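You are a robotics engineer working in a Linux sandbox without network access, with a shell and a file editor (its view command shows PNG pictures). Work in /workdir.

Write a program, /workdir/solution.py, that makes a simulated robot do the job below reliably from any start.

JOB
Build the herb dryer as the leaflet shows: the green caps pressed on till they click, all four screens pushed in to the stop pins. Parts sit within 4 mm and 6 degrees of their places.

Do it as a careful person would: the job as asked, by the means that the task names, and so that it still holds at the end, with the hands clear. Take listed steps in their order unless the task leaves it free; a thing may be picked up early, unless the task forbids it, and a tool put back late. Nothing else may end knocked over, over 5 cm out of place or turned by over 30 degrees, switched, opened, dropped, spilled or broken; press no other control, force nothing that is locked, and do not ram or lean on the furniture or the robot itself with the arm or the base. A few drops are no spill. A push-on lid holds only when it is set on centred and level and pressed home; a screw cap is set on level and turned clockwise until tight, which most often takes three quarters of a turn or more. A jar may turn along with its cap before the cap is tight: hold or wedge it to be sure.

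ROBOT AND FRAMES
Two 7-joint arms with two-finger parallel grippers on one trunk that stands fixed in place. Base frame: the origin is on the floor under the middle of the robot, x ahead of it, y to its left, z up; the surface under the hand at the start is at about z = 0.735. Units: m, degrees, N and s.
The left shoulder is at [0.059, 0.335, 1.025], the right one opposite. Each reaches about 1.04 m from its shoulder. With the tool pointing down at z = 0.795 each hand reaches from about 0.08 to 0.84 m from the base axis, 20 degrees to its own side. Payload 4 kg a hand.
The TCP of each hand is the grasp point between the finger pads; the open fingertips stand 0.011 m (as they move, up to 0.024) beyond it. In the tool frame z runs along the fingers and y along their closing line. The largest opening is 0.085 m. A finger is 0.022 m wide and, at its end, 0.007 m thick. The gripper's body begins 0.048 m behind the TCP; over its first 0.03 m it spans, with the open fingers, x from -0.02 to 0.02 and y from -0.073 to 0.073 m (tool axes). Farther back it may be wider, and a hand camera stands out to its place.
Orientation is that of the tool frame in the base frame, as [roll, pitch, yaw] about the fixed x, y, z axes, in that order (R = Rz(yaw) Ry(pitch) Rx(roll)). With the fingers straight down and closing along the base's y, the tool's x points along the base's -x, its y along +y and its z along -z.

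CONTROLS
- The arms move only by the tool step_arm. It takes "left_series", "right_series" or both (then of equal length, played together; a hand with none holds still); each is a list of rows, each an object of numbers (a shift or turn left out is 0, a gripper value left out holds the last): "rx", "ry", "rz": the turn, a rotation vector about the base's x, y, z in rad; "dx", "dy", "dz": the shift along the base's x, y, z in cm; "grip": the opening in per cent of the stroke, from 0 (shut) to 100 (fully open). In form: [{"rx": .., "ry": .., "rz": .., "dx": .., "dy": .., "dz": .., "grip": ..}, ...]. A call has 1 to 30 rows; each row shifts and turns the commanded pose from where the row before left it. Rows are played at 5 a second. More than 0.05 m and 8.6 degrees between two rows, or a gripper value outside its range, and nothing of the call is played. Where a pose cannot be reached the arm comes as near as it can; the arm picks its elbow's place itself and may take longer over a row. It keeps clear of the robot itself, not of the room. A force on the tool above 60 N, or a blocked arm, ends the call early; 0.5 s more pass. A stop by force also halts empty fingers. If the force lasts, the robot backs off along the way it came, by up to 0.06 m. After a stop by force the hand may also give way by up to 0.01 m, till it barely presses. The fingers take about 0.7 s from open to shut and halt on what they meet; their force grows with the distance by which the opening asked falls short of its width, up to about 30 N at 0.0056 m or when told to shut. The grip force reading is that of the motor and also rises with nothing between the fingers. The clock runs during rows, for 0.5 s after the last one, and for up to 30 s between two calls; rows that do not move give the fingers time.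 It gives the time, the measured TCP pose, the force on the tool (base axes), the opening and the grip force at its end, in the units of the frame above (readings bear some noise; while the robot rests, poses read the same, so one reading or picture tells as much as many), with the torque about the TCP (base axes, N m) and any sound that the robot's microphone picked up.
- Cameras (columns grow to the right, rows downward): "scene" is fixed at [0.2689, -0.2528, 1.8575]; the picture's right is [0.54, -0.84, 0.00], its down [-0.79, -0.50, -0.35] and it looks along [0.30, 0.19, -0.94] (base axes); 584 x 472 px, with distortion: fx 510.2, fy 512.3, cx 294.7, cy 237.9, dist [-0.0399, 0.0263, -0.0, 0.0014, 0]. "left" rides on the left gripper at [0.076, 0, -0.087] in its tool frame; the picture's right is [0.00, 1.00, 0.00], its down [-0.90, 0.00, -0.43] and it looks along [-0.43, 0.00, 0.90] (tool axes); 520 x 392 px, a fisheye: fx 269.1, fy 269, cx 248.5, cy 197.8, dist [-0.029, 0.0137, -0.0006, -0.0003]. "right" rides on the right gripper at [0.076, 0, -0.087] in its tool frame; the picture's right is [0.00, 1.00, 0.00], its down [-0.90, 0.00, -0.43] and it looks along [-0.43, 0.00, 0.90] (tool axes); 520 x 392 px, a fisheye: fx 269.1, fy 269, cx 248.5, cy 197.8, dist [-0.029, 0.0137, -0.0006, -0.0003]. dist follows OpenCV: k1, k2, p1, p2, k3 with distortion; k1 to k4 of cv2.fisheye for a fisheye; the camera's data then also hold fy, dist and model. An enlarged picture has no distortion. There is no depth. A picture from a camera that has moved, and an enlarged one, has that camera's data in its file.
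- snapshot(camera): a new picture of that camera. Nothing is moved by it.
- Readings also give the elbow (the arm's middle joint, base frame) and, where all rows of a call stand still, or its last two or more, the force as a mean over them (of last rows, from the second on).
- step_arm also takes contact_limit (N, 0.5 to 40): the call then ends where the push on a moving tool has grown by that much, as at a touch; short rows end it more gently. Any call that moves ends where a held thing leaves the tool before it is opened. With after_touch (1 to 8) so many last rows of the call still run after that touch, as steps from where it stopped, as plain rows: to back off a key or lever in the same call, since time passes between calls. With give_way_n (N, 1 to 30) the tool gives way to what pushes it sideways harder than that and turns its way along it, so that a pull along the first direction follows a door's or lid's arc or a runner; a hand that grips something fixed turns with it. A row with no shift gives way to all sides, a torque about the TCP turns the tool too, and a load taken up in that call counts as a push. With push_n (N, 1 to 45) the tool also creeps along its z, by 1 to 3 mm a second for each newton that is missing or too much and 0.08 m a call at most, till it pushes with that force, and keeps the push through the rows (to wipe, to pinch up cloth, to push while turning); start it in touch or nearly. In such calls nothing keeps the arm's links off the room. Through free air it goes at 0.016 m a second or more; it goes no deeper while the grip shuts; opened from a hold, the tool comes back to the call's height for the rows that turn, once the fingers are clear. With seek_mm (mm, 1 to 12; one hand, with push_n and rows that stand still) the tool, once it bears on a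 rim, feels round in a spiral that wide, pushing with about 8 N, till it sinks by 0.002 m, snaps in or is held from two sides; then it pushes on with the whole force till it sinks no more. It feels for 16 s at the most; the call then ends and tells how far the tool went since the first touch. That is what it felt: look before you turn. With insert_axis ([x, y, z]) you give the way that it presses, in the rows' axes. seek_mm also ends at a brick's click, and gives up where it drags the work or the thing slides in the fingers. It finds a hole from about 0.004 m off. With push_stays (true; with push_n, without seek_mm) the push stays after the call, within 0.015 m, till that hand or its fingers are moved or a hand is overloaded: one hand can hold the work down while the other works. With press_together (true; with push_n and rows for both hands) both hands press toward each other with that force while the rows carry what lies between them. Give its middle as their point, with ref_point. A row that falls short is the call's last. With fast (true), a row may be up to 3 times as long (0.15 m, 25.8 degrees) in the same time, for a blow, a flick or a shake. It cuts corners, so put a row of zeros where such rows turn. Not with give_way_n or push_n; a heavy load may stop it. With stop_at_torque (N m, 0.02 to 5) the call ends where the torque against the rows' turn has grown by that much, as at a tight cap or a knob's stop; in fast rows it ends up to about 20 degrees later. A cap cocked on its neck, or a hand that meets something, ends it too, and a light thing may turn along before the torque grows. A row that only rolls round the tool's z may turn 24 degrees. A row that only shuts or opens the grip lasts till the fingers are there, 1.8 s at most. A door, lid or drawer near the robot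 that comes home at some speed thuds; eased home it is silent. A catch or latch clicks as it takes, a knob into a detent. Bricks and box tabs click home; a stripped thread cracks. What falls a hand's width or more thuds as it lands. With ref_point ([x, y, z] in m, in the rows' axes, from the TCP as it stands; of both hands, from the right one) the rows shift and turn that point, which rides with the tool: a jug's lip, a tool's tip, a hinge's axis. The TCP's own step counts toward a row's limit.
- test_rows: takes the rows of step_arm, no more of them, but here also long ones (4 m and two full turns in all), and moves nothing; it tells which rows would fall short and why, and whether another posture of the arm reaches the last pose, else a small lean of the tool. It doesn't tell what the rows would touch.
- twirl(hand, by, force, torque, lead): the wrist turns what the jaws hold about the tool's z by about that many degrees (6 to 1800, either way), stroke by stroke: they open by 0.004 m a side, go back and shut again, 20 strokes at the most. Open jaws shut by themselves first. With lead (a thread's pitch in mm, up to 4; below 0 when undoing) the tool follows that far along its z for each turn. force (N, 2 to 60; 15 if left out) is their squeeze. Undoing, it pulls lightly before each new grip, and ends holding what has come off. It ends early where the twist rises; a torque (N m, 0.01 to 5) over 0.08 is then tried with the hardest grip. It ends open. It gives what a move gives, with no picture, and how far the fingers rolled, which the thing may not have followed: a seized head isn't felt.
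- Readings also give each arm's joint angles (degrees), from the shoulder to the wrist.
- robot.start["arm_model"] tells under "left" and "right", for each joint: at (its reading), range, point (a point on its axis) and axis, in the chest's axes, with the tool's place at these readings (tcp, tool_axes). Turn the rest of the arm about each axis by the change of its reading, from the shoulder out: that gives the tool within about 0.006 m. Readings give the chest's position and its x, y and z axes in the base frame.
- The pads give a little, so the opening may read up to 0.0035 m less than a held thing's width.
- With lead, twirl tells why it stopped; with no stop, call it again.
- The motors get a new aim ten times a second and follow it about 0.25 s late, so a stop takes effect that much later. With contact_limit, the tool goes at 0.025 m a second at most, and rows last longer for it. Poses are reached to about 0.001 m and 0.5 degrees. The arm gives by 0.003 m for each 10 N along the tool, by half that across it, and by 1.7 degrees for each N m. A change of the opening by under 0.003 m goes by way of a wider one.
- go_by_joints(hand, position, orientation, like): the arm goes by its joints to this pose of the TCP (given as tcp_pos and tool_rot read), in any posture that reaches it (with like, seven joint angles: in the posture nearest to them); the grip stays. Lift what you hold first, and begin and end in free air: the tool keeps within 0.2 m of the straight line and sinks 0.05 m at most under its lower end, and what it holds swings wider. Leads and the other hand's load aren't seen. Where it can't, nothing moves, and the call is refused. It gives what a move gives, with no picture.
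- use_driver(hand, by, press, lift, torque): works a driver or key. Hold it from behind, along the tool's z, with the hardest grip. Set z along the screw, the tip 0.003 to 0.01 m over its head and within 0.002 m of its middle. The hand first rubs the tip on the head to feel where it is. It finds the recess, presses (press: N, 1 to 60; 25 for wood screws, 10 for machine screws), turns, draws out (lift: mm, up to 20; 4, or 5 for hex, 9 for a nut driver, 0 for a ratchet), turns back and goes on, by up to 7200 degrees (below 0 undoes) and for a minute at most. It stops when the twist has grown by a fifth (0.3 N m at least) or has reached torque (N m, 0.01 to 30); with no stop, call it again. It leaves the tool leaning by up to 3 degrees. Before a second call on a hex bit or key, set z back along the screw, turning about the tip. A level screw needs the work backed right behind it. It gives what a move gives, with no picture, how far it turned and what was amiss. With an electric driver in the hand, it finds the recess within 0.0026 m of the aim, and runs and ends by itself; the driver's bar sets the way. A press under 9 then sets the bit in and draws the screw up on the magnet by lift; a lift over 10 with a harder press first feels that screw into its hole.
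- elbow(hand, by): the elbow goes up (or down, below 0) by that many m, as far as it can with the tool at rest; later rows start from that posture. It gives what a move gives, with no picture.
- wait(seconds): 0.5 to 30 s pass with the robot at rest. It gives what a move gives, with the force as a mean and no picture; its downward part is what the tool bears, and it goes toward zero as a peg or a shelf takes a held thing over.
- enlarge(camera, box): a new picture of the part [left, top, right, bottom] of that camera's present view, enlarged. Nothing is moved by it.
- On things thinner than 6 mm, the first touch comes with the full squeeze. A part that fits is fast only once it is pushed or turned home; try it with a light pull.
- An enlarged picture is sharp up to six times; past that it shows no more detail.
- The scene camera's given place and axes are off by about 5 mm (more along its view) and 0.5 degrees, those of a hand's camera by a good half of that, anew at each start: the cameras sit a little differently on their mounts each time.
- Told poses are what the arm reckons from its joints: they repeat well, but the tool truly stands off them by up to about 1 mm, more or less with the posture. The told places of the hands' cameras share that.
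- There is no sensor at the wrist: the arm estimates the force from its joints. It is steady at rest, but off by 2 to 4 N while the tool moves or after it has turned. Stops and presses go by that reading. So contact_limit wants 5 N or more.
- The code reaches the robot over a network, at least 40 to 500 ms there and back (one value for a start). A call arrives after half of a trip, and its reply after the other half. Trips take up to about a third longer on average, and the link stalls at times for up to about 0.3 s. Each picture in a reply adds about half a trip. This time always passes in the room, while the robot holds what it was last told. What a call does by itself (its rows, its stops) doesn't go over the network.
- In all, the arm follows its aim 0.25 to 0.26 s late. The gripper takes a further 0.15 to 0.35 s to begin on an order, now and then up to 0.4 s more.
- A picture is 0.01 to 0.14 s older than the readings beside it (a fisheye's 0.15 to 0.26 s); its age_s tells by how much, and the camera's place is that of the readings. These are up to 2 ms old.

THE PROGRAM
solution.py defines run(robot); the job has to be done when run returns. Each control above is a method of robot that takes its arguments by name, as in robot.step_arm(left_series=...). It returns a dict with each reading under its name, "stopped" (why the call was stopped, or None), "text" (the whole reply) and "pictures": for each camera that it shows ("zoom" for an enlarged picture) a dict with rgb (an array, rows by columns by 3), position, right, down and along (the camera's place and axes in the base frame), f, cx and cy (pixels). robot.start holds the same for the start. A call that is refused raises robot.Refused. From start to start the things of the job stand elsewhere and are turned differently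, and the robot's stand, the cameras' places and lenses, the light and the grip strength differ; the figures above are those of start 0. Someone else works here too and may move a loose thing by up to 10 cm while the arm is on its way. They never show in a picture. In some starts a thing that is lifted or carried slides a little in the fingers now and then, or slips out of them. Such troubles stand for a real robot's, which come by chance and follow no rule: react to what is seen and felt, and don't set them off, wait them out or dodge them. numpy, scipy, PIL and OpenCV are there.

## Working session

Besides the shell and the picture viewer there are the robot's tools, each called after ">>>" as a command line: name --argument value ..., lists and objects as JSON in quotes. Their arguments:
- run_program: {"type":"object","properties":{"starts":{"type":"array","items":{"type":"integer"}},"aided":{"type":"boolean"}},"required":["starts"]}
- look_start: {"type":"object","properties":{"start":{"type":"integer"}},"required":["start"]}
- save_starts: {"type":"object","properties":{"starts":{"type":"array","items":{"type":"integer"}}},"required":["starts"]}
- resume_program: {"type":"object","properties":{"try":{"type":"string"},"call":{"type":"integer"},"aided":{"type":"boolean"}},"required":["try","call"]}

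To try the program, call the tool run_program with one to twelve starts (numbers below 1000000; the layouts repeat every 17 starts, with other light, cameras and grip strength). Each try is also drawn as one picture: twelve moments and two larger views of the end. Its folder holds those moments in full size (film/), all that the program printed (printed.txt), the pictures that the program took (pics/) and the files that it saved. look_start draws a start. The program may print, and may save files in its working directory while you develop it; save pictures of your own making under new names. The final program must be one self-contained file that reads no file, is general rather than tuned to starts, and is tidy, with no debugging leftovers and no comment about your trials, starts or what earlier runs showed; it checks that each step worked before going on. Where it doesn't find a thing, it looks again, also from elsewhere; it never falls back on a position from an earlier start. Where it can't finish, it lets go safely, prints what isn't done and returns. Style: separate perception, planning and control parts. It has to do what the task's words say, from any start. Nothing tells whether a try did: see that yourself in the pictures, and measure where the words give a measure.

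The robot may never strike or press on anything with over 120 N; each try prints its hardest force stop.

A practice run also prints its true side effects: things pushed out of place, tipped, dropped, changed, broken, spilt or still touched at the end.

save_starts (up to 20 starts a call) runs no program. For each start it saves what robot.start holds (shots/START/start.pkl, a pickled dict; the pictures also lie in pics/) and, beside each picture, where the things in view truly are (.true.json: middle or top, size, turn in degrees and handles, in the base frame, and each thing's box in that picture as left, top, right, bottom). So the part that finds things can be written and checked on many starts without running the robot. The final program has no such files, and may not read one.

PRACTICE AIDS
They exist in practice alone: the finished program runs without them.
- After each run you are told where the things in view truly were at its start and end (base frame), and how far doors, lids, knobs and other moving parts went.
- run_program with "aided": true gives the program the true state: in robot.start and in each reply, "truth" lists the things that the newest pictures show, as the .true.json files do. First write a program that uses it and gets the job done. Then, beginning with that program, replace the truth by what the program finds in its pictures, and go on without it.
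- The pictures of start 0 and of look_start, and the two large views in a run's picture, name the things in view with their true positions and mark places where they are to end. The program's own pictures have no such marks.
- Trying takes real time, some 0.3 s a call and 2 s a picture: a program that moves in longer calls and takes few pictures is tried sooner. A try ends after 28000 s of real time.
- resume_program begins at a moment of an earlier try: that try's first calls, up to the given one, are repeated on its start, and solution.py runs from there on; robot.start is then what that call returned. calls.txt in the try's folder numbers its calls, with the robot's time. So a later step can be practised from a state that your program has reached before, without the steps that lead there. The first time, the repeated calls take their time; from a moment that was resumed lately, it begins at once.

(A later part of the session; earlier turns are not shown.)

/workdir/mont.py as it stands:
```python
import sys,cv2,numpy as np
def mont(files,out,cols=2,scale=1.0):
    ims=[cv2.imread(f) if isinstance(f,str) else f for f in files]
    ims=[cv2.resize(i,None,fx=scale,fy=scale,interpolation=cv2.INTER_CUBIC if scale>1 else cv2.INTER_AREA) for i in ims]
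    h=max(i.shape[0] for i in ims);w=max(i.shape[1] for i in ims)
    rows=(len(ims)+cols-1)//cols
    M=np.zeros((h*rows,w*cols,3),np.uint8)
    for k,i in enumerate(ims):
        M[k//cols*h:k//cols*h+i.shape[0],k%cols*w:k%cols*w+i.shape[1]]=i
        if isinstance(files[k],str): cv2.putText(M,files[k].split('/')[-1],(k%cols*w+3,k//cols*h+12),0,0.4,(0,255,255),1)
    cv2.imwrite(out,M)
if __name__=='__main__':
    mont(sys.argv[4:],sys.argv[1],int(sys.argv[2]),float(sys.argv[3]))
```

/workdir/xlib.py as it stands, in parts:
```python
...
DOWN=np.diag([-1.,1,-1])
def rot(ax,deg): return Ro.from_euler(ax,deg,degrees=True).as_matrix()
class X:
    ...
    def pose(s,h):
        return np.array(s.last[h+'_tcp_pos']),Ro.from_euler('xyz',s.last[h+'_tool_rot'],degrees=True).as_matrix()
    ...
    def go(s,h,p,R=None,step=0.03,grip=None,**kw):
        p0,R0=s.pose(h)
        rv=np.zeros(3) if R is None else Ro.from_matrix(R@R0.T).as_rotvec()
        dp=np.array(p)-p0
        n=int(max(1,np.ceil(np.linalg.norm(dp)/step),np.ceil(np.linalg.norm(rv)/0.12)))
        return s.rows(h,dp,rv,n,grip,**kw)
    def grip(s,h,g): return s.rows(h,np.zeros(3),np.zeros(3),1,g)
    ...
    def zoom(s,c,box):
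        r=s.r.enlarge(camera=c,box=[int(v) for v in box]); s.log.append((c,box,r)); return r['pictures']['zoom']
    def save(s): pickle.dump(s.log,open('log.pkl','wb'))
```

View /workdir/pics/a.png

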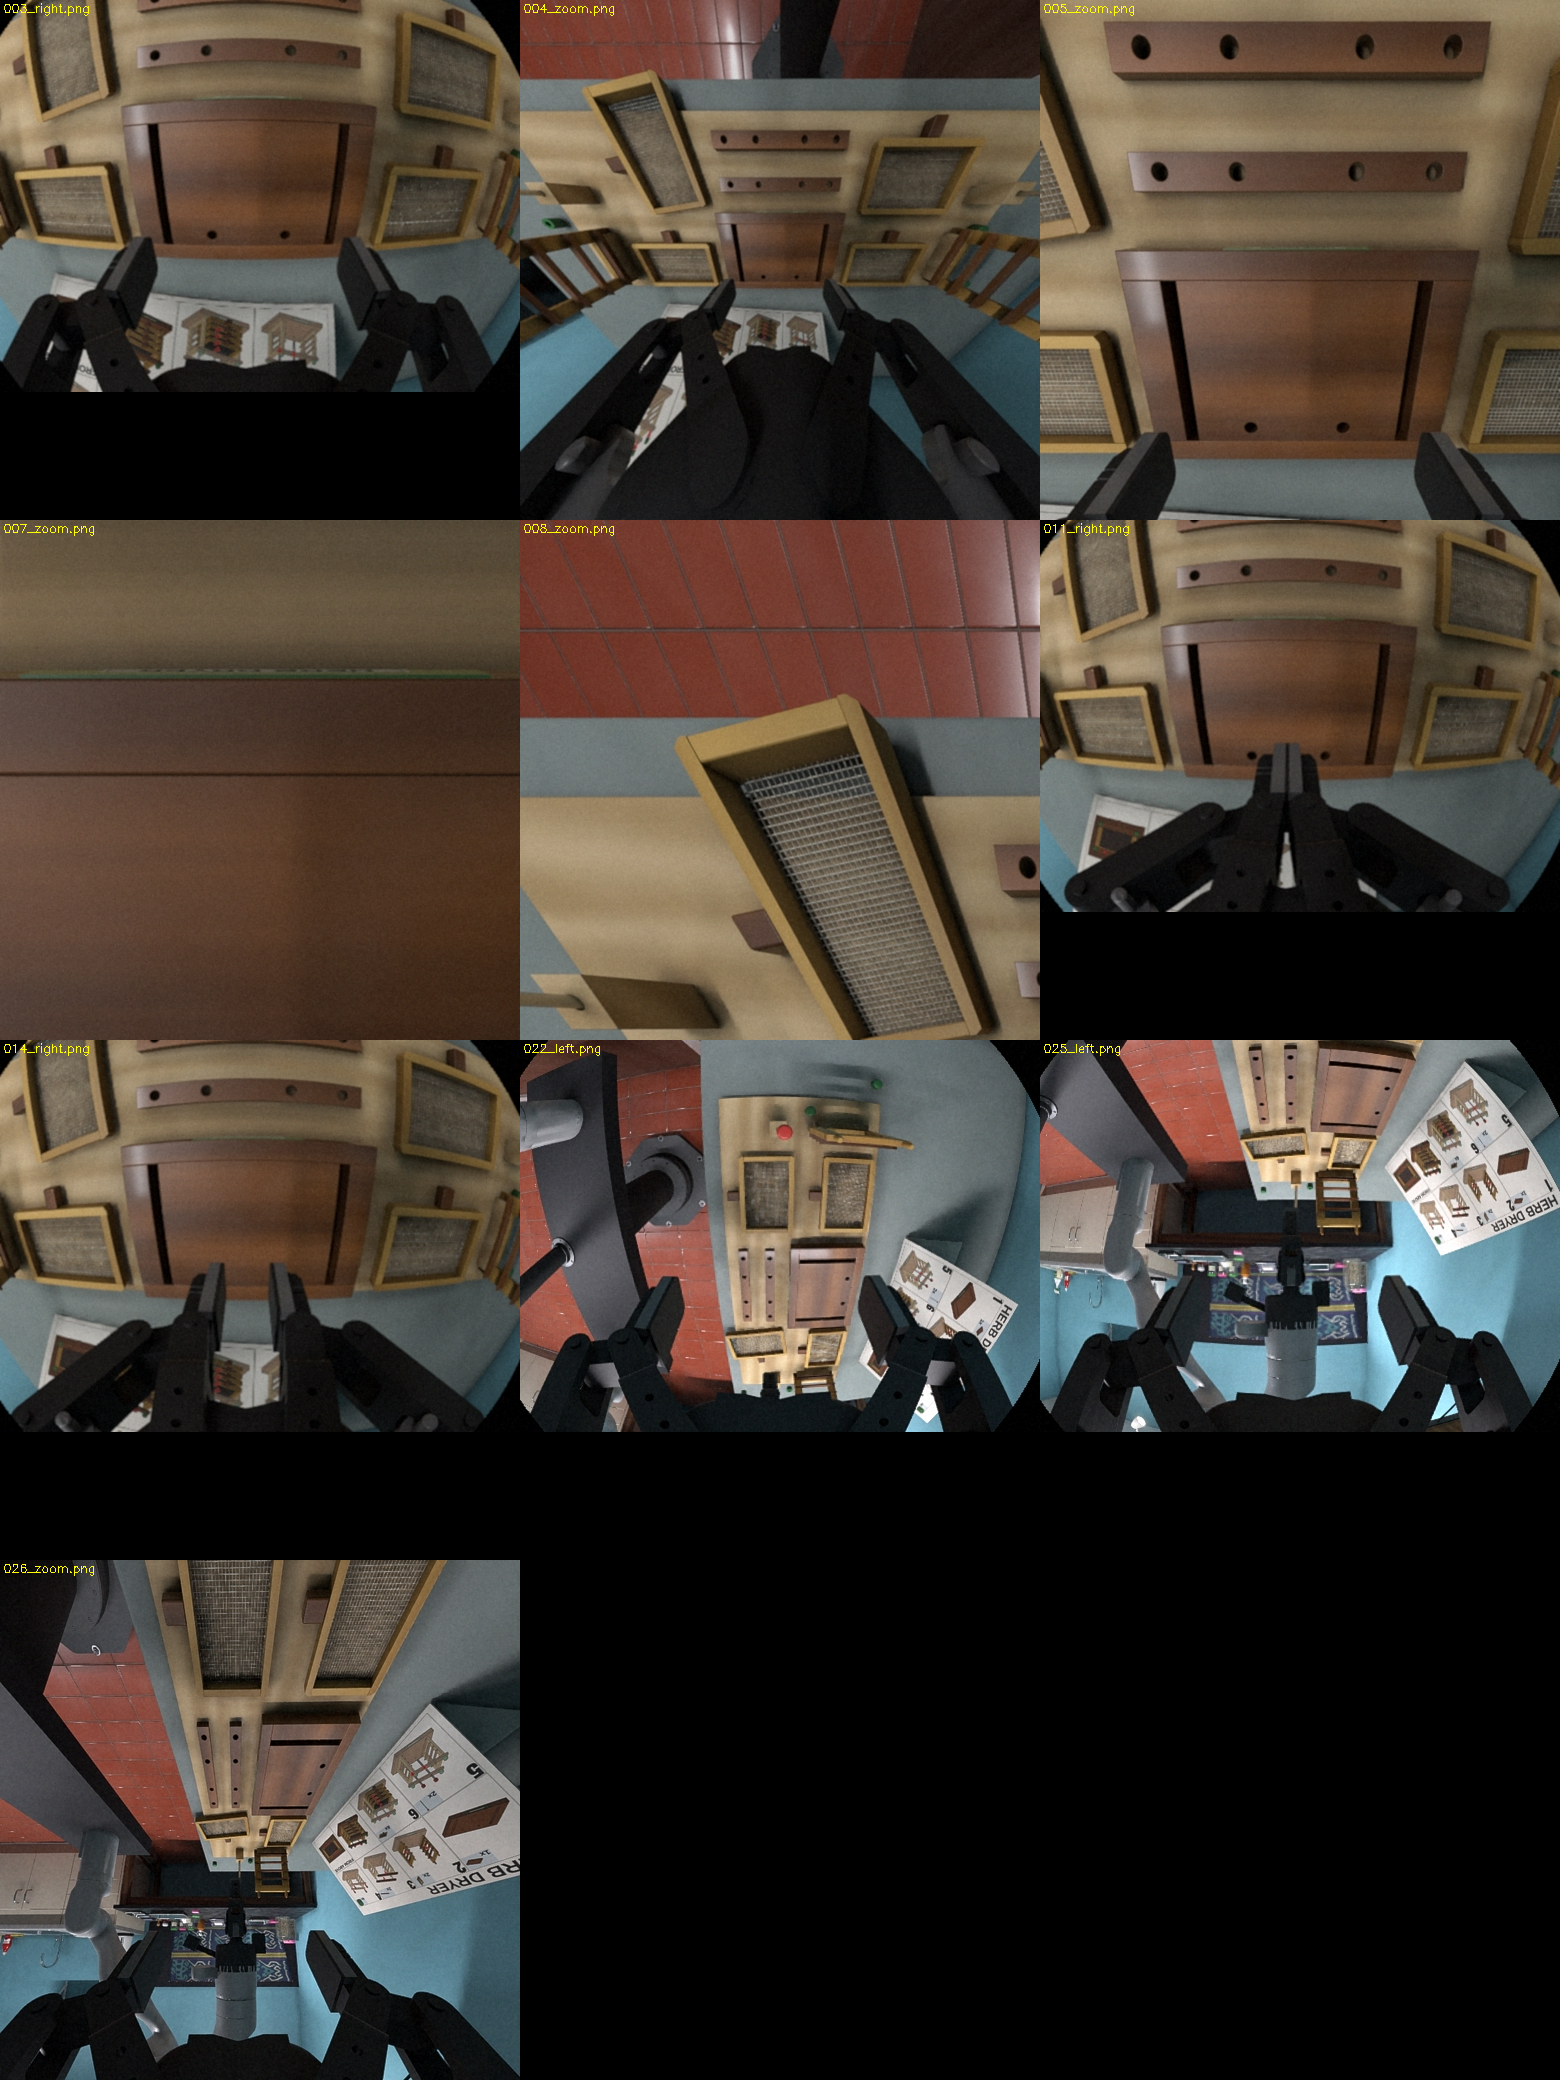

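```bash
cd /workdir; cat >> xlib.py <<'E'
    def campose(s,h):
        p,R=s.pose(h)
        return p+R@np.array([0.076,0,-0.0865]),R@np.array([[0,1,0],[-0.9026,0,-0.4305],[-0.4305,0,0.9026]]).T
    def zoom_at(s,h,c,r):
        o,C=s.campose(h)
        v=C.T@(np.array(c)-o); d=np.linalg.norm(v); th=np.arccos(v[2]/d); u=v[:2]/np.linalg.norm(v[:2])*th*(1-0.029*th**2)*269+[248.5,197.8]
        k=269*r/d
        return s.zoom(h,[max(0,u[0]-k),max(0,u[1]-k),min(520,u[0]+k),min(392,u[1]+k)])
    def view(s,h,target,dist,yaw,elev,off=10):
        """camera on the side given by yaw (0: toward robot), looking down by elev at target, off deg above its axis"""
        tilt=90-elev-25.5+off
        R=rot('z',yaw)@rot('y',-tilt)@DOWN
        d=rot('z',yaw)@np.array([np.cos(np.radians(elev)),0,-np.sin(np.radians(elev))])
        p=np.array(target)-d*dist-R@np.array([0.076,0,-0.0865])
        print('view tcp',p.round(3))
        return s.go(h,p,R)
E
cat > e2.py <<'E'
def run(robot):
    x=X(robot)
    x.go('left',[0.45,0.25,1.1])
    B=np.array([0.621,-0.084,0.77]); h='right'
    for yaw,el in((0,80),(0,50),(-90,70),(-170,80)):
        x.view(h,B,0.26,yaw,el,12)
        x.zoom_at(h,B,0.13)
        if yaw==0:
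            for c in([-.05,-.08,0],[.05,-.07,0],[.05,.07,0],[-.05,.08,0]): x.zoom_at(h,B+c,0.04)
        if el==80:
            x.zoom_at(h,[0.501,-0.084,0.756],0.11)
    x.view(h,B,0.3,-90,80,12)
    Rl=np.array([0.501,-0.084,0.756])
    x.view(h,Rl,0.2,0,85,12); x.zoom_at(h,Rl,0.105);x.zoom_at(h,Rl+[0,0.07,0],0.035);x.zoom_at(h,Rl+[0,-0.07,0],0.035)
    S=np.array([0.638,-0.299,0.76])
    F=np.array([0.631,-0.417,0.837]); P=np.array([0.515,-0.425,0.839])
    x.view(h,B,0.36,0,80,12)
    for yaw,el in((0,85),(-30,50),(-90,55)):
        x.view(h,S,0.34,yaw,el,12); x.zoom_at(h,S,0.09); x.zoom_at(h,S+[-0.05,0,0],0.04)
    for yaw,el,d in((-90,35,.32),(-90,12,0.34),(-45,35,0.34),(0,45,0.36),(0,80,0.35)):
        x.view(h,F,d,yaw,el,12); x.zoom_at(h,F,0.11)
        for c in([-.04,0,0.07],[.04,0,0.07],[-.04,0,-.065]): x.zoom_at(h,F+c,0.045)
        if yaw==-90: x.zoom_at(h,P,0.11);x.zoom_at(h,P+[0,0,0.08],0.03);x.zoom_at(h,P+[0,0,-0.06],0.04)
    x.zoom_at(h,[0.563,-0.517,0.744],0.03)
    x.go('right',[0.50,-0.12,1.05],DOWN)
    x.go('left',[0.50,0.25,1.15],rot('z',135)@DOWN)
    x.go('left',[0.50,0.25,1.15],rot('z',270)@DOWN)
    G=np.array([0.5,-0.12,1.05])
    x.view('left',G+[0,0,0.08],0.36,270,20,5)
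    x.zoom_at('left',G+[0,0,0.1],0.2);x.zoom_at('left',G+[0,0,0.06],0.1)
    x.go('right',G,rot('z',-90)@DOWN)
    x.zoom_at('left',G+[0,0,0.1],0.2);x.zoom_at('left',G+[0,0,0.06],0.1)
    x.grip('right',20);x.zoom_at('left',G+[0,0,0.06],0.1)
    x.save()
E
cat xlib.py e2.py > solution.py
```

```text
(no output)
```

>>> run_program --starts '[0]' --aided true

```text
start 0: the program ran to its end; ended at 88 s after 77 calls; force stops 0; side effects: none; picture: runs/005_start0/film.png
truly, at the start (base frame, m): side frame middle [0.631, 0.25, 0.837], turned -90.0 degrees; top rail middle [0.501, -0.084, 0.75], turned -90.0 degrees; stop pin middle [0.517, 0.257, 0.839], turned -90.0 degrees; side frame middle [0.631, -0.417, 0.837], turned 90.0 degrees; top rail middle [0.446, -0.084, 0.75], turned -90.0 degrees; stop pin middle [0.515, -0.425, 0.839], turned -90.0 degrees; gauze screen middle [0.484, 0.131, 0.752], turned -90.0 degrees; gauze screen middle [0.468, -0.283, 0.752], turned 9.0 degrees; gauze screen middle [0.638, 0.131, 0.752], turned -90.0 degrees; gauze screen middle [0.638, -0.299, 0.752], turned -90.0 degrees; green cap middle [0.574, 0.289, 0.753], turned 154.0 degrees; green cap middle [0.563, -0.517, 0.744], turned 58.0 degrees; green cap middle [0.703, 0.354, 0.744], turned 142.0 degrees; green cap middle [0.41, -0.546, 0.744], turned -94.0 degrees; dryer work board middle [0.561, -0.084, 0.762], turned -90.0 degrees; dryer base middle [0.621, -0.084, 0.757], turned -90.0 degrees
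truly, at the end (base frame, m): side frame middle [0.631, 0.25, 0.837], turned -90.0 degrees; top rail middle [0.501, -0.084, 0.75], turned -90.0 degrees; stop pin middle [0.517, 0.257, 0.839], turned -90.0 degrees; side frame middle [0.631, -0.417, 0.837], turned 90.0 degrees; top rail middle [0.446, -0.084, 0.75], turned -90.0 degrees; stop pin middle [0.515, -0.425, 0.839], turned -90.0 degrees; gauze screen middle [0.484, 0.131, 0.752], turned -90.0 degrees; gauze screen middle [0.468, -0.283, 0.752], turned 9.0 degrees; gauze screen middle [0.638, 0.131, 0.752], turned -90.0 degrees; gauze screen middle [0.638, -0.299, 0.752], turned -90.0 degrees; green cap middle [0.574, 0.289, 0.753], turned 154.0 degrees; green cap middle [0.563, -0.517, 0.744], turned 58.0 degrees; green cap middle [0.703, 0.354, 0.744], turned 142.0 degrees; green cap middle [0.41, -0.546, 0.744], turned -94.0 degrees; dryer work board middle [0.561, -0.084, 0.762], turned -90.0 degrees; dryer base middle [0.621, -0.084, 0.757], turned -90.0 degrees
.638 -0.206  0.986]
38.6 right [0.6377, -0.2059, 0.9852] [-179.5, 21.3, 90.2] F [-1.7, -5.0, 0.2] T [0.5, -0.02, -0.03] gap 0.0852 0.1 q [17.4, 49.0, -12.7, 47.2, 28.4, 94.8, 63.2] el [0.3639, -0.2397, 1.3019] []
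view tcp [ 0.631 -0.269  1.006]
41.0 right [0.6321, -0.2695, 1.0063] [179.9, 41.4, 90.0] F [-2.8, -3.6, 1.2] T [0.36, 0.03, 0.16] gap 0.0852 0.1 q [22.8, 49.9, -5.1, 50.8, 40.7, 98.8, 62.7] el [0.359, -0.2101, 1.2961] []
view tcp [ 0.631 -0.195  0.939]
45.8 right [0.6297, -0.1942, 0.9391] [179.7, 64.6, 89.8] F [-2.5, -5.1, 1.6] T [0.41, 0.07, 0.06] gap 0.0852 0.0 q [36.9, 72.3, 3.5, 32.5, 50.2, 112.9, 59.4] el [0.3841, -0.0938, 1.1532] []
view tcp [ 0.515 -0.301  1.018]
51.5 right [0.5149, -0.3011, 1.0177] [-179.9, 41.8, 135.6] F [-3.7, -3.1, 1.6] T [0.3, -0.04, 0.44] gap 0.0852 0.0 q [20.4, 14.2, -10.7, 112.1, 54.8, 56.2, 71.9] el [0.157, -0.2998, 1.433] []
view tcp [ 0.486 -0.417  1.058]
58.3 right [0.4866, -0.4176, 1.0569] [179.9, 31.0, 179.7] F [-2.5, 0.1, 1.4] T [-0.02, -0.03, -0.09] gap 0.0852 0.1 q [84.0, -31.6, 70.7, 115.7, 46.0, 49.8, 149.1] el [0.0471, -0.5449, 1.3864] []
view tcp [ 0.641 -0.417  1.091]
62.3 right [0.6403, -0.417, 1.0903] [-179.9, -3.6, -179.9] F [-0.3, 1.8, -0.1] T [-0.37, 0.06, 0.0] gap 0.0852 0.2 q [156.1, -53.0, 113.4, 30.7, 51.4, 114.4, 173.9] el [0.37, -0.4521, 1.2831] []
67.9 right [0.5001, -0.1194, 1.0498] [-179.6, 0.5, 179.7] F [-0.7, -0.3, 1.0] T [0.03, 0.02, 0.02] gap 0.0852 0.0 q [167.3, -38.6, 109.2, 75.6, 36.7, 89.7, 126.2] el [0.3151, -0.3731, 1.3569] []
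72.7 left [0.4998, 0.2501, 1.1496] [-180.0, -0.1, -44.9] F [0.5, 3.8, -0.5] T [-0.59, 0.02, -0.49] gap 0.0852 0.1 q [-4.3, 20.3, -23.2, 64.3, 7.8, 96.8, 28.2] el [0.2023, 0.347, 1.4199] []
77.5 left [0.4999, 0.2498, 1.1501] [179.9, 0.1, 89.7] F [0.2, 2.4, -0.8] T [-0.47, -0.1, -0.34] gap 0.0852 0.0 q [11.6, 18.5, 2.3, 64.9, -0.8, 96.4, -99.1] el [0.192, 0.3081, 1.424] []
view tcp [0.5   0.103 1.255]
80.0 left [0.4998, 0.104, 1.2547] [-179.7, 49.4, 90.0] F [-4.0, 4.5, 0.8] T [-0.33, -0.5, 0.16] gap 0.0852 0.1 q [-5.7, 18.1, -6.8, 66.5, -47.4, 93.5, -94.6] el [0.189, 0.3481, 1.425] []
84.6 right [0.5, -0.1205, 1.0504] [179.7, -0.1, 89.9] F [-1.7, -4.8, 0.3] T [0.48, 0.01, -0.1] gap 0.0852 0.0 q [171.5, -32.6, 123.9, 75.6, 26.8, 85.1, 44.6] el [0.2822, -0.348, 1.3819] []
87.6 right [0.5, -0.1204, 1.0499] [179.9, -0.1, 90.1] F [-0.2, -5.1, -0.2] T [0.62, 0.27, -0.08] gap 0.0177 0.0 q [171.5, -32.7, 123.8, 75.5, 26.8, 85.2, 44.8] el [0.2829, -0.348, 1.3822] []
```

```bash
cd /workdir; cat > ana.py <<'E'
import pickle,numpy as np,cv2
from mont import mont
np.set_printoptions(precision=4,suppress=True,linewidth=200)
def load(r):
    L=pickle.load(open(f'runs/{r}/log.pkl','rb'))
    out=[]
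    for c,box,rep in L:
        p=dict(rep['pictures']['zoom' if box is not None else c]);p['cam']=c;p['rep']=rep;out.append(p)
    return out
def lab(im,t):
    im=np.ascontiguousarray(im[...,::-1]);cv2.putText(im,str(t),(5,30),0,1,(0,255,255),2);return im
E
python3 - <<'E'
from ana import *
L=load('005_start0');print(len(L), L[0]['rep'].keys())
mont([lab(p['rgb'],i) for i,p in enumerate(L)],'pics/a.png',8,0.45)
E
```

```text
55 dict_keys(['stopped', 'text', '1.39 times; it has an f, cx and cy of its own', 'truth', 'pictures'])
```

View /workdir/pics/a.png

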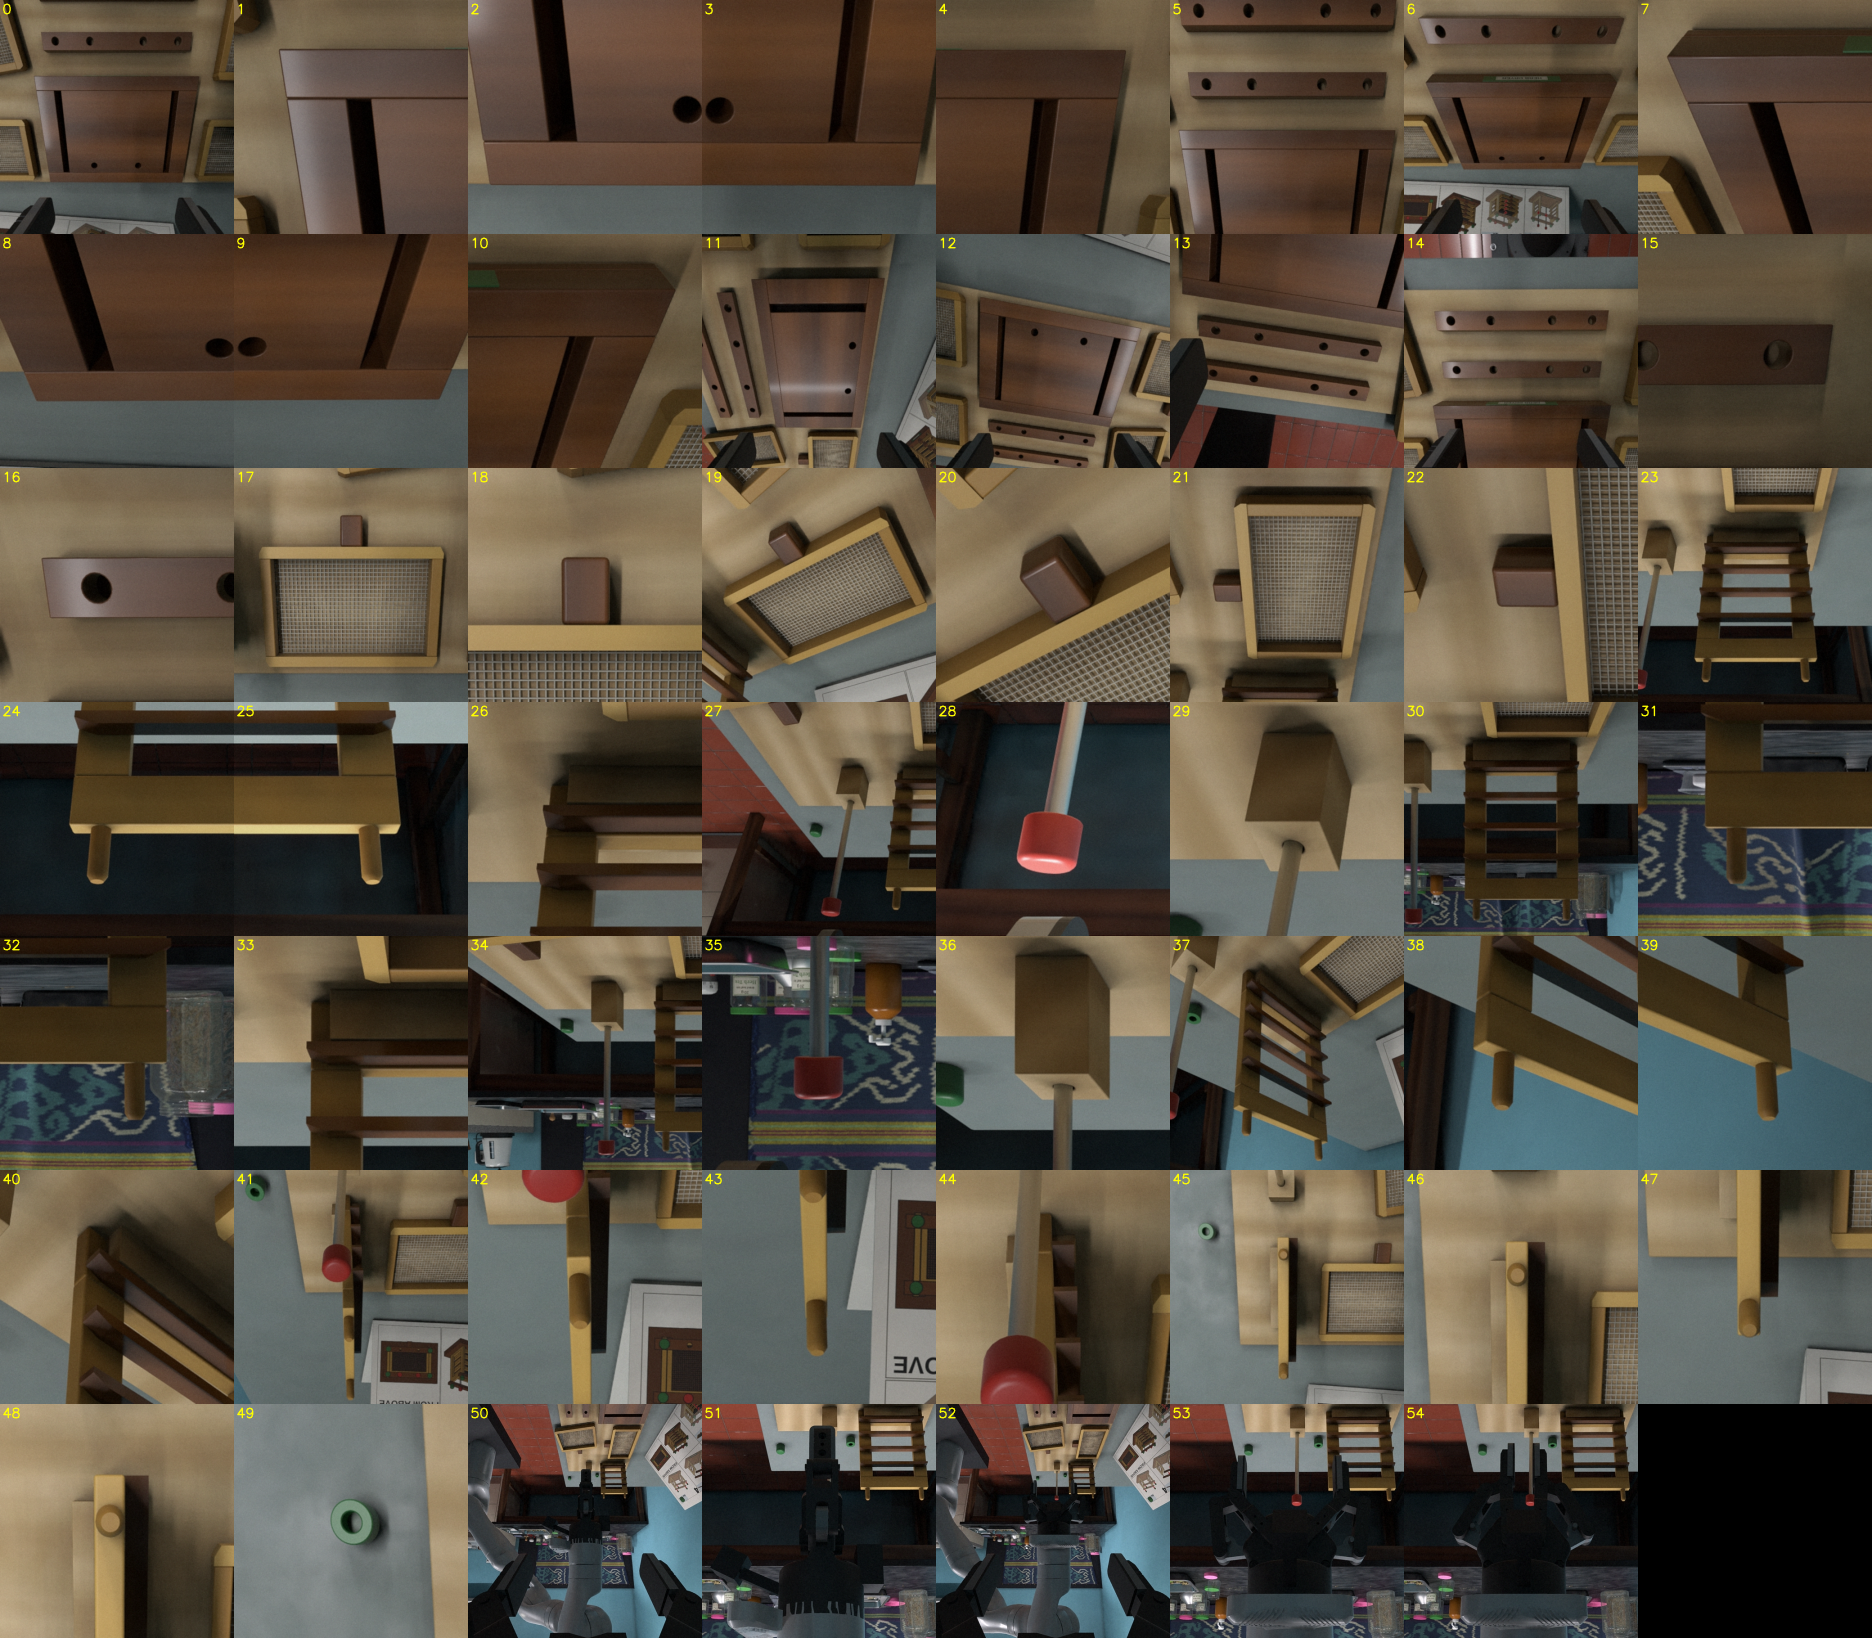

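```bash
cd /workdir; cat >> ana.py <<'E'
def proj(p,X):
    C=np.array([p['right'],p['down'],p['along']]);v=(X-p['position'])@C.T
    return np.stack([p['f']*v[...,0]/v[...,2]+p['cx'],p['f']*v[...,1]/v[...,2]+p['cy']],-1)
def rect(p,o,u,v,ur,vr,s=4,gamma=0.6,grid=10):
    a=np.arange(ur[0],ur[1],1/s);b=np.arange(vr[1],vr[0],-1/s)
    A,B=np.meshgrid(a,b);X=np.array(o)+A[...,None]*np.array(u)/1e3+B[...,None]*np.array(v)/1e3
    m=proj(p,X).astype(np.float32)
    im=cv2.remap(p['rgb'][...,::-1].copy(),m[...,0],m[...,1],cv2.INTER_CUBIC)
    im=(255*(im/255.)**gamma).astype(np.uint8);g=im.copy()
    for k in range(int(np.ceil(ur[0]/grid))*grid,ur[1],grid):
        x=int((k-ur[0])*s);cv2.line(g,(x,0),(x,9999),(255,255,0),1)
    for k in range(int(np.ceil(vr[0]/grid))*grid,vr[1],grid):
        y=int((vr[1]-k)*s);cv2.line(g,(0,y),(9999,y),(255,255,0),1)
    im=cv2.addWeighted(im,0.8,g,0.2,0)
    for k in range(int(np.ceil(ur[0]/grid))*grid,ur[1],grid): cv2.putText(im,str(k),(int((k-ur[0])*s)-8,12),0,0.35,(0,255,255),1)
    for k in range(int(np.ceil(vr[0]/grid))*grid,vr[1],grid): cv2.putText(im,str(k),(0,int((vr[1]-k)*s)+4),0,0.35,(0,255,255),1)
    return im
E
python3 - <<'E'
from ana import *
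L=load('005_start0')
a=rect(L[30],[0.631,-0.414,0.744],[1,0,0],[0,0,1],(-80,80),(-10,200),4.5)
b=rect(L[17],[0.638,-0.299,0.76],[1,0,0],[0,1,0],(-80,80),(-100,100),4.5)
mont([a,b],'pics/a.png',2)
a=rect(L[50],[0.5,-0.1194,1.05],[1,0,0],[0,0,1],(-160,100),(-30,330),2.6,0.4,20)
b=rect(L[52],[0.5,-0.1194,1.05],[1,0,0],[0,0,1],(-110,110),(-30,330),2.6,0.4,20)
c=rect(L[51],[0.5,-0.1194,1.05],[1,0,0],[0,0,1],(-110,80),(-30,160),3.5,0.4)
d=rect(L[53],[0.5,-0.1194,1.05],[1,0,0],[0,0,1],(-90,90),(-30,160),3.5,0.4)
e=rect(L[54],[0.5,-0.1194,1.05],[1,0,0],[0,0,1],(-90,90),(-30,160),3.5,0.4)
mont([a,b],'pics/b.png',2);mont([c,d,e],'pics/c.png',3)
E
```

```text
(no output)
```

View /workdir/pics/a.png

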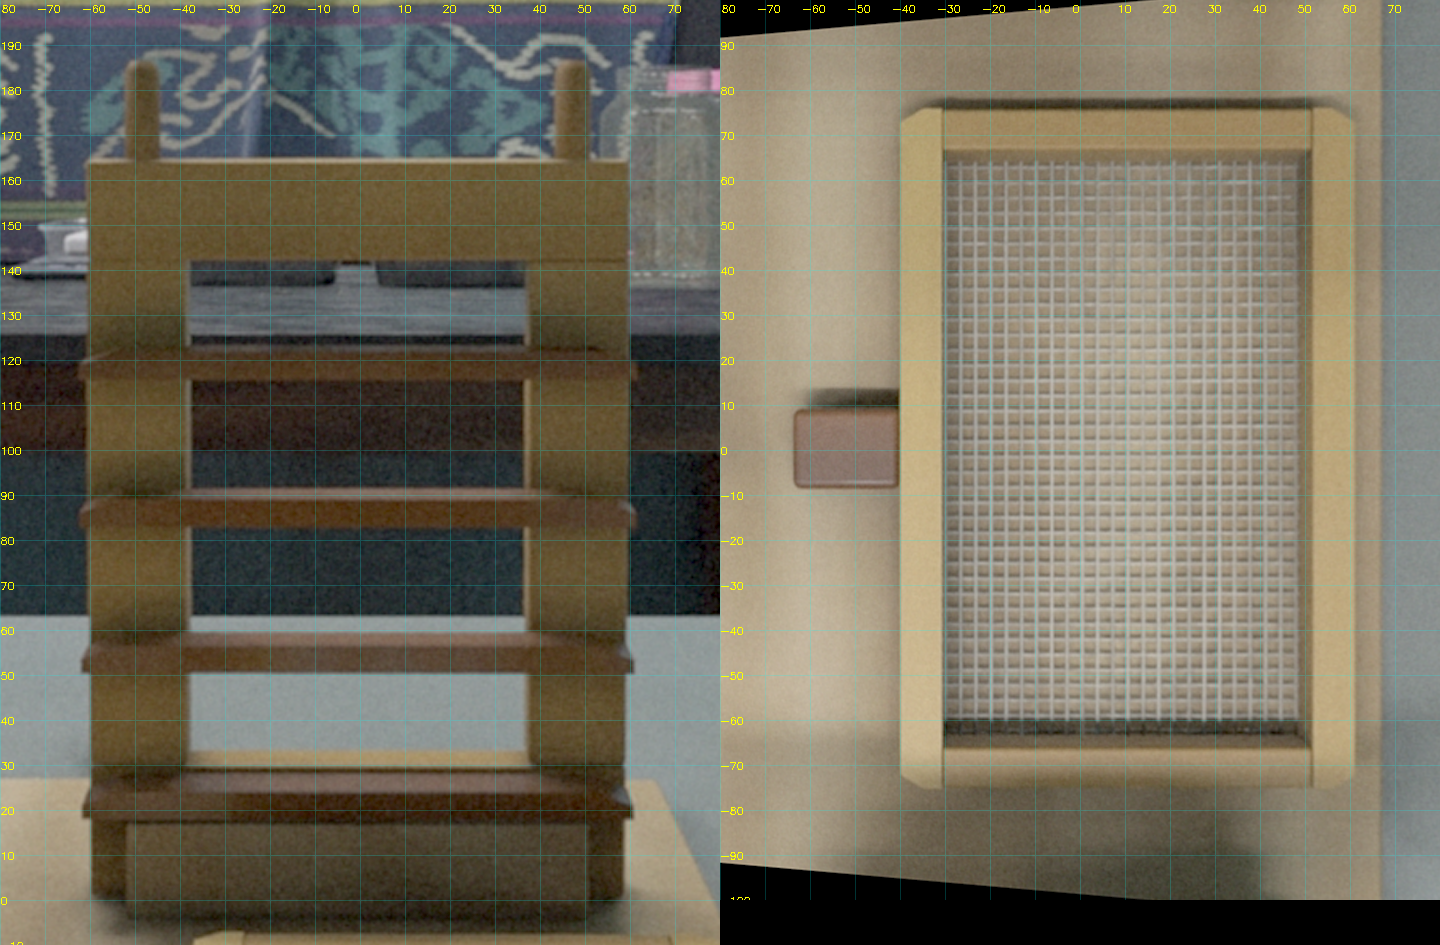

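View /workdir/pics/b.png

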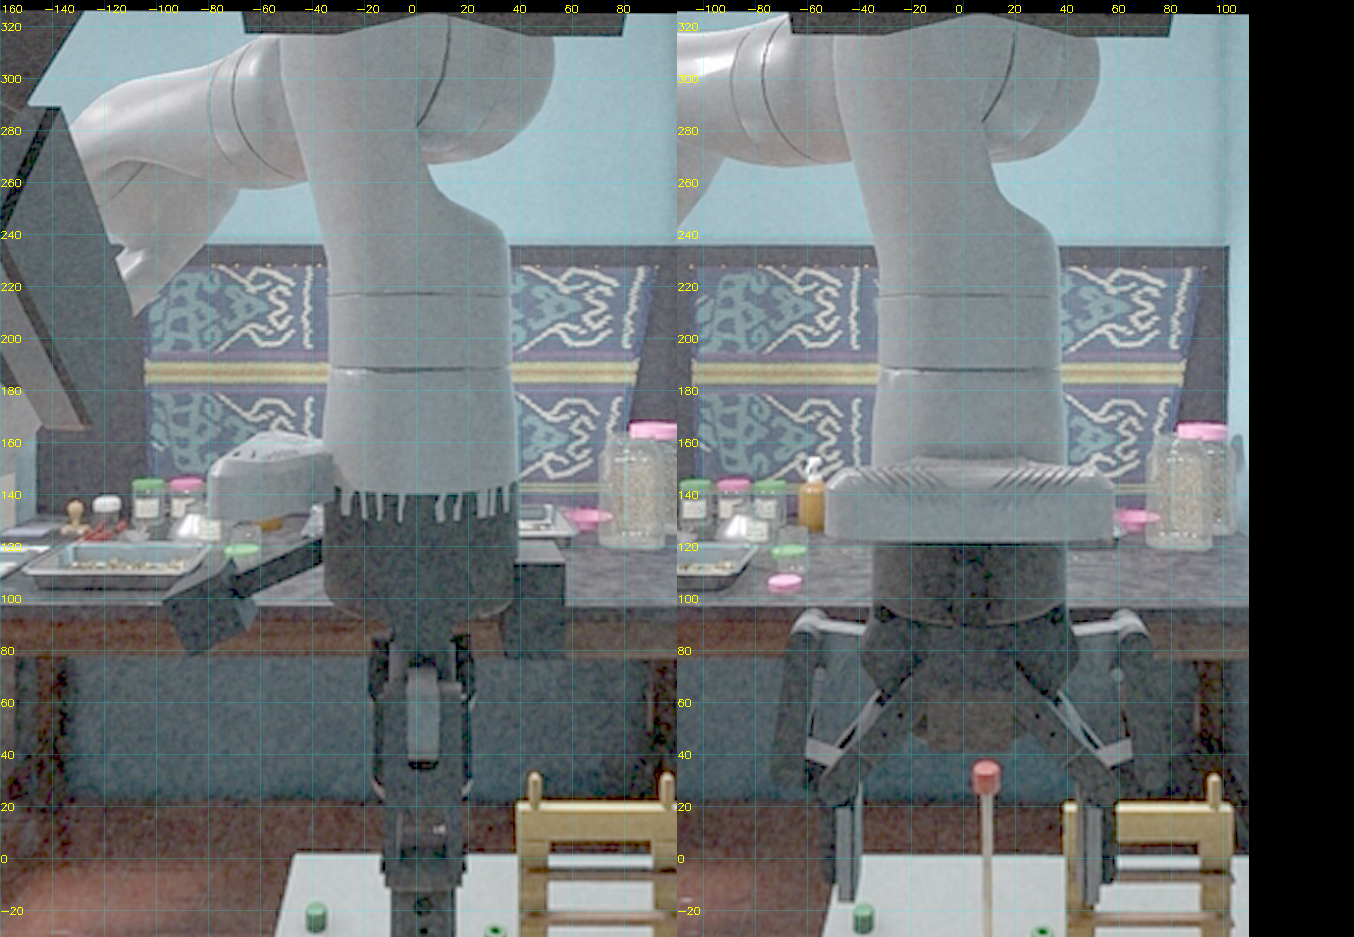

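View /workdir/pics/c.png

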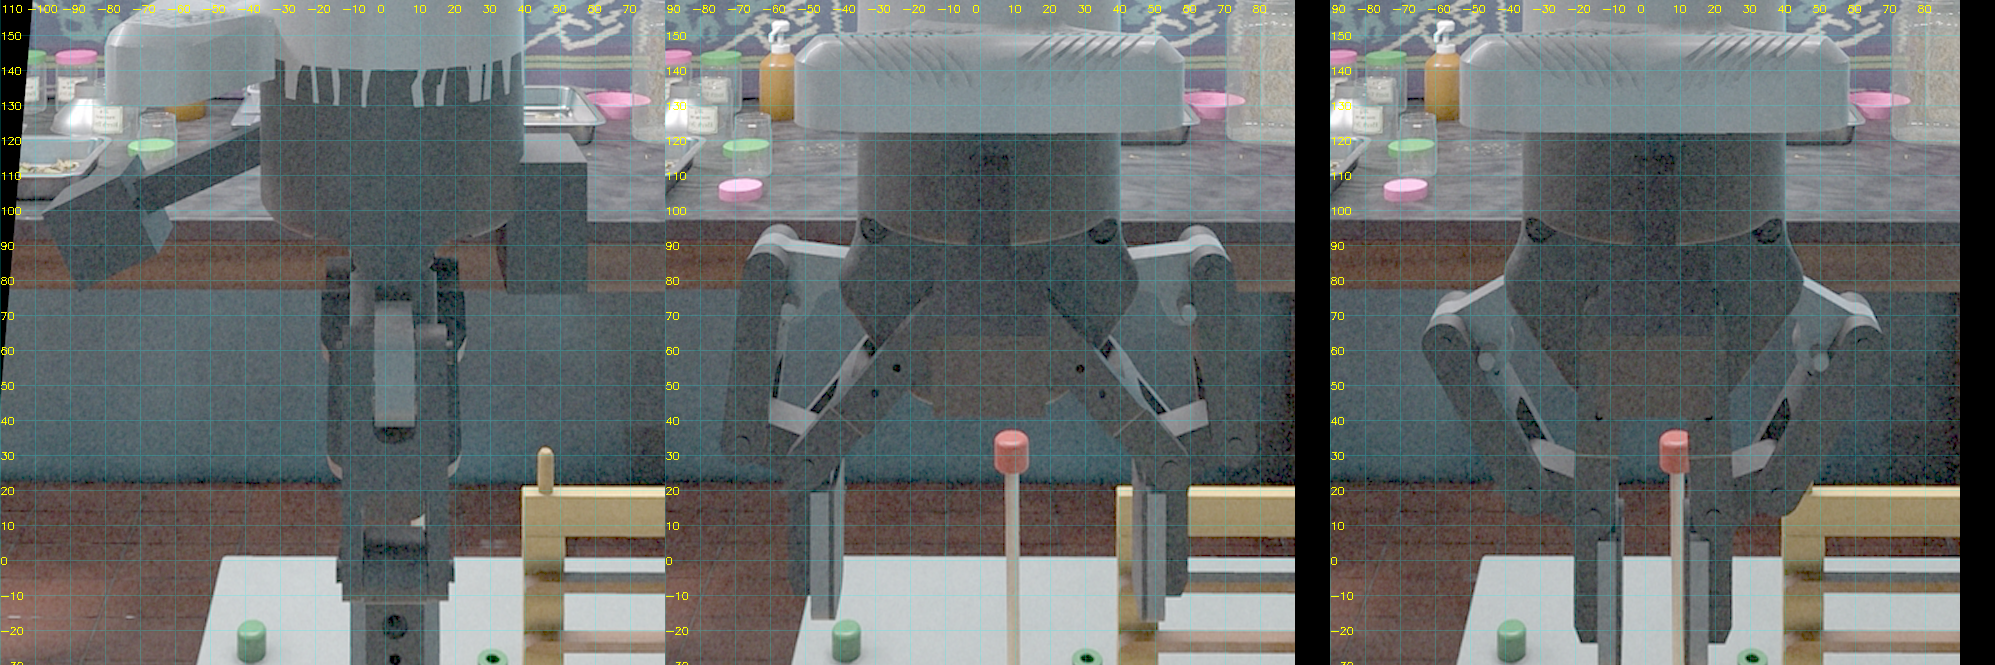

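```bash
cd /workdir; python3 - <<'E'
from ana import *
L=load('005_start0')
B=[0.621,-0.084,0.77]
ims=[rect(L[1],B,[1,0,0],[0,1,0],(-90,-20),(-120,-50),8),rect(L[3],B,[1,0,0],[0,1,0],(20,90),(25,115),8),
rect(L[16],[0.501,-0.084,0.756],[1,0,0],[0,1,0],(-30,30),(-110,-30),8),
rect(L[46],[0.631,-0.417,0.909],[1,0,0],[0,1,0],(-80,-10),(-30,30),8),
rect(L[44],[0.571,-0.417,0.744],[0,1,0],[0,0,1],(-35,35),(-10,75),8),
rect(L[33],[0.631,-0.415,0.744],[1,0,0],[0,0,1],(-80,-10),(-10,70),8,0.45)]
mont(ims,'pics/a.png',3)
mont([(255*(lab(L[i]['rgb'],i)/255)**0.6).astype(np.uint8) for i in (40,20,22,28,49,38)],'pics/b.png',3,1.2)
E
```

```text
(no output)
```

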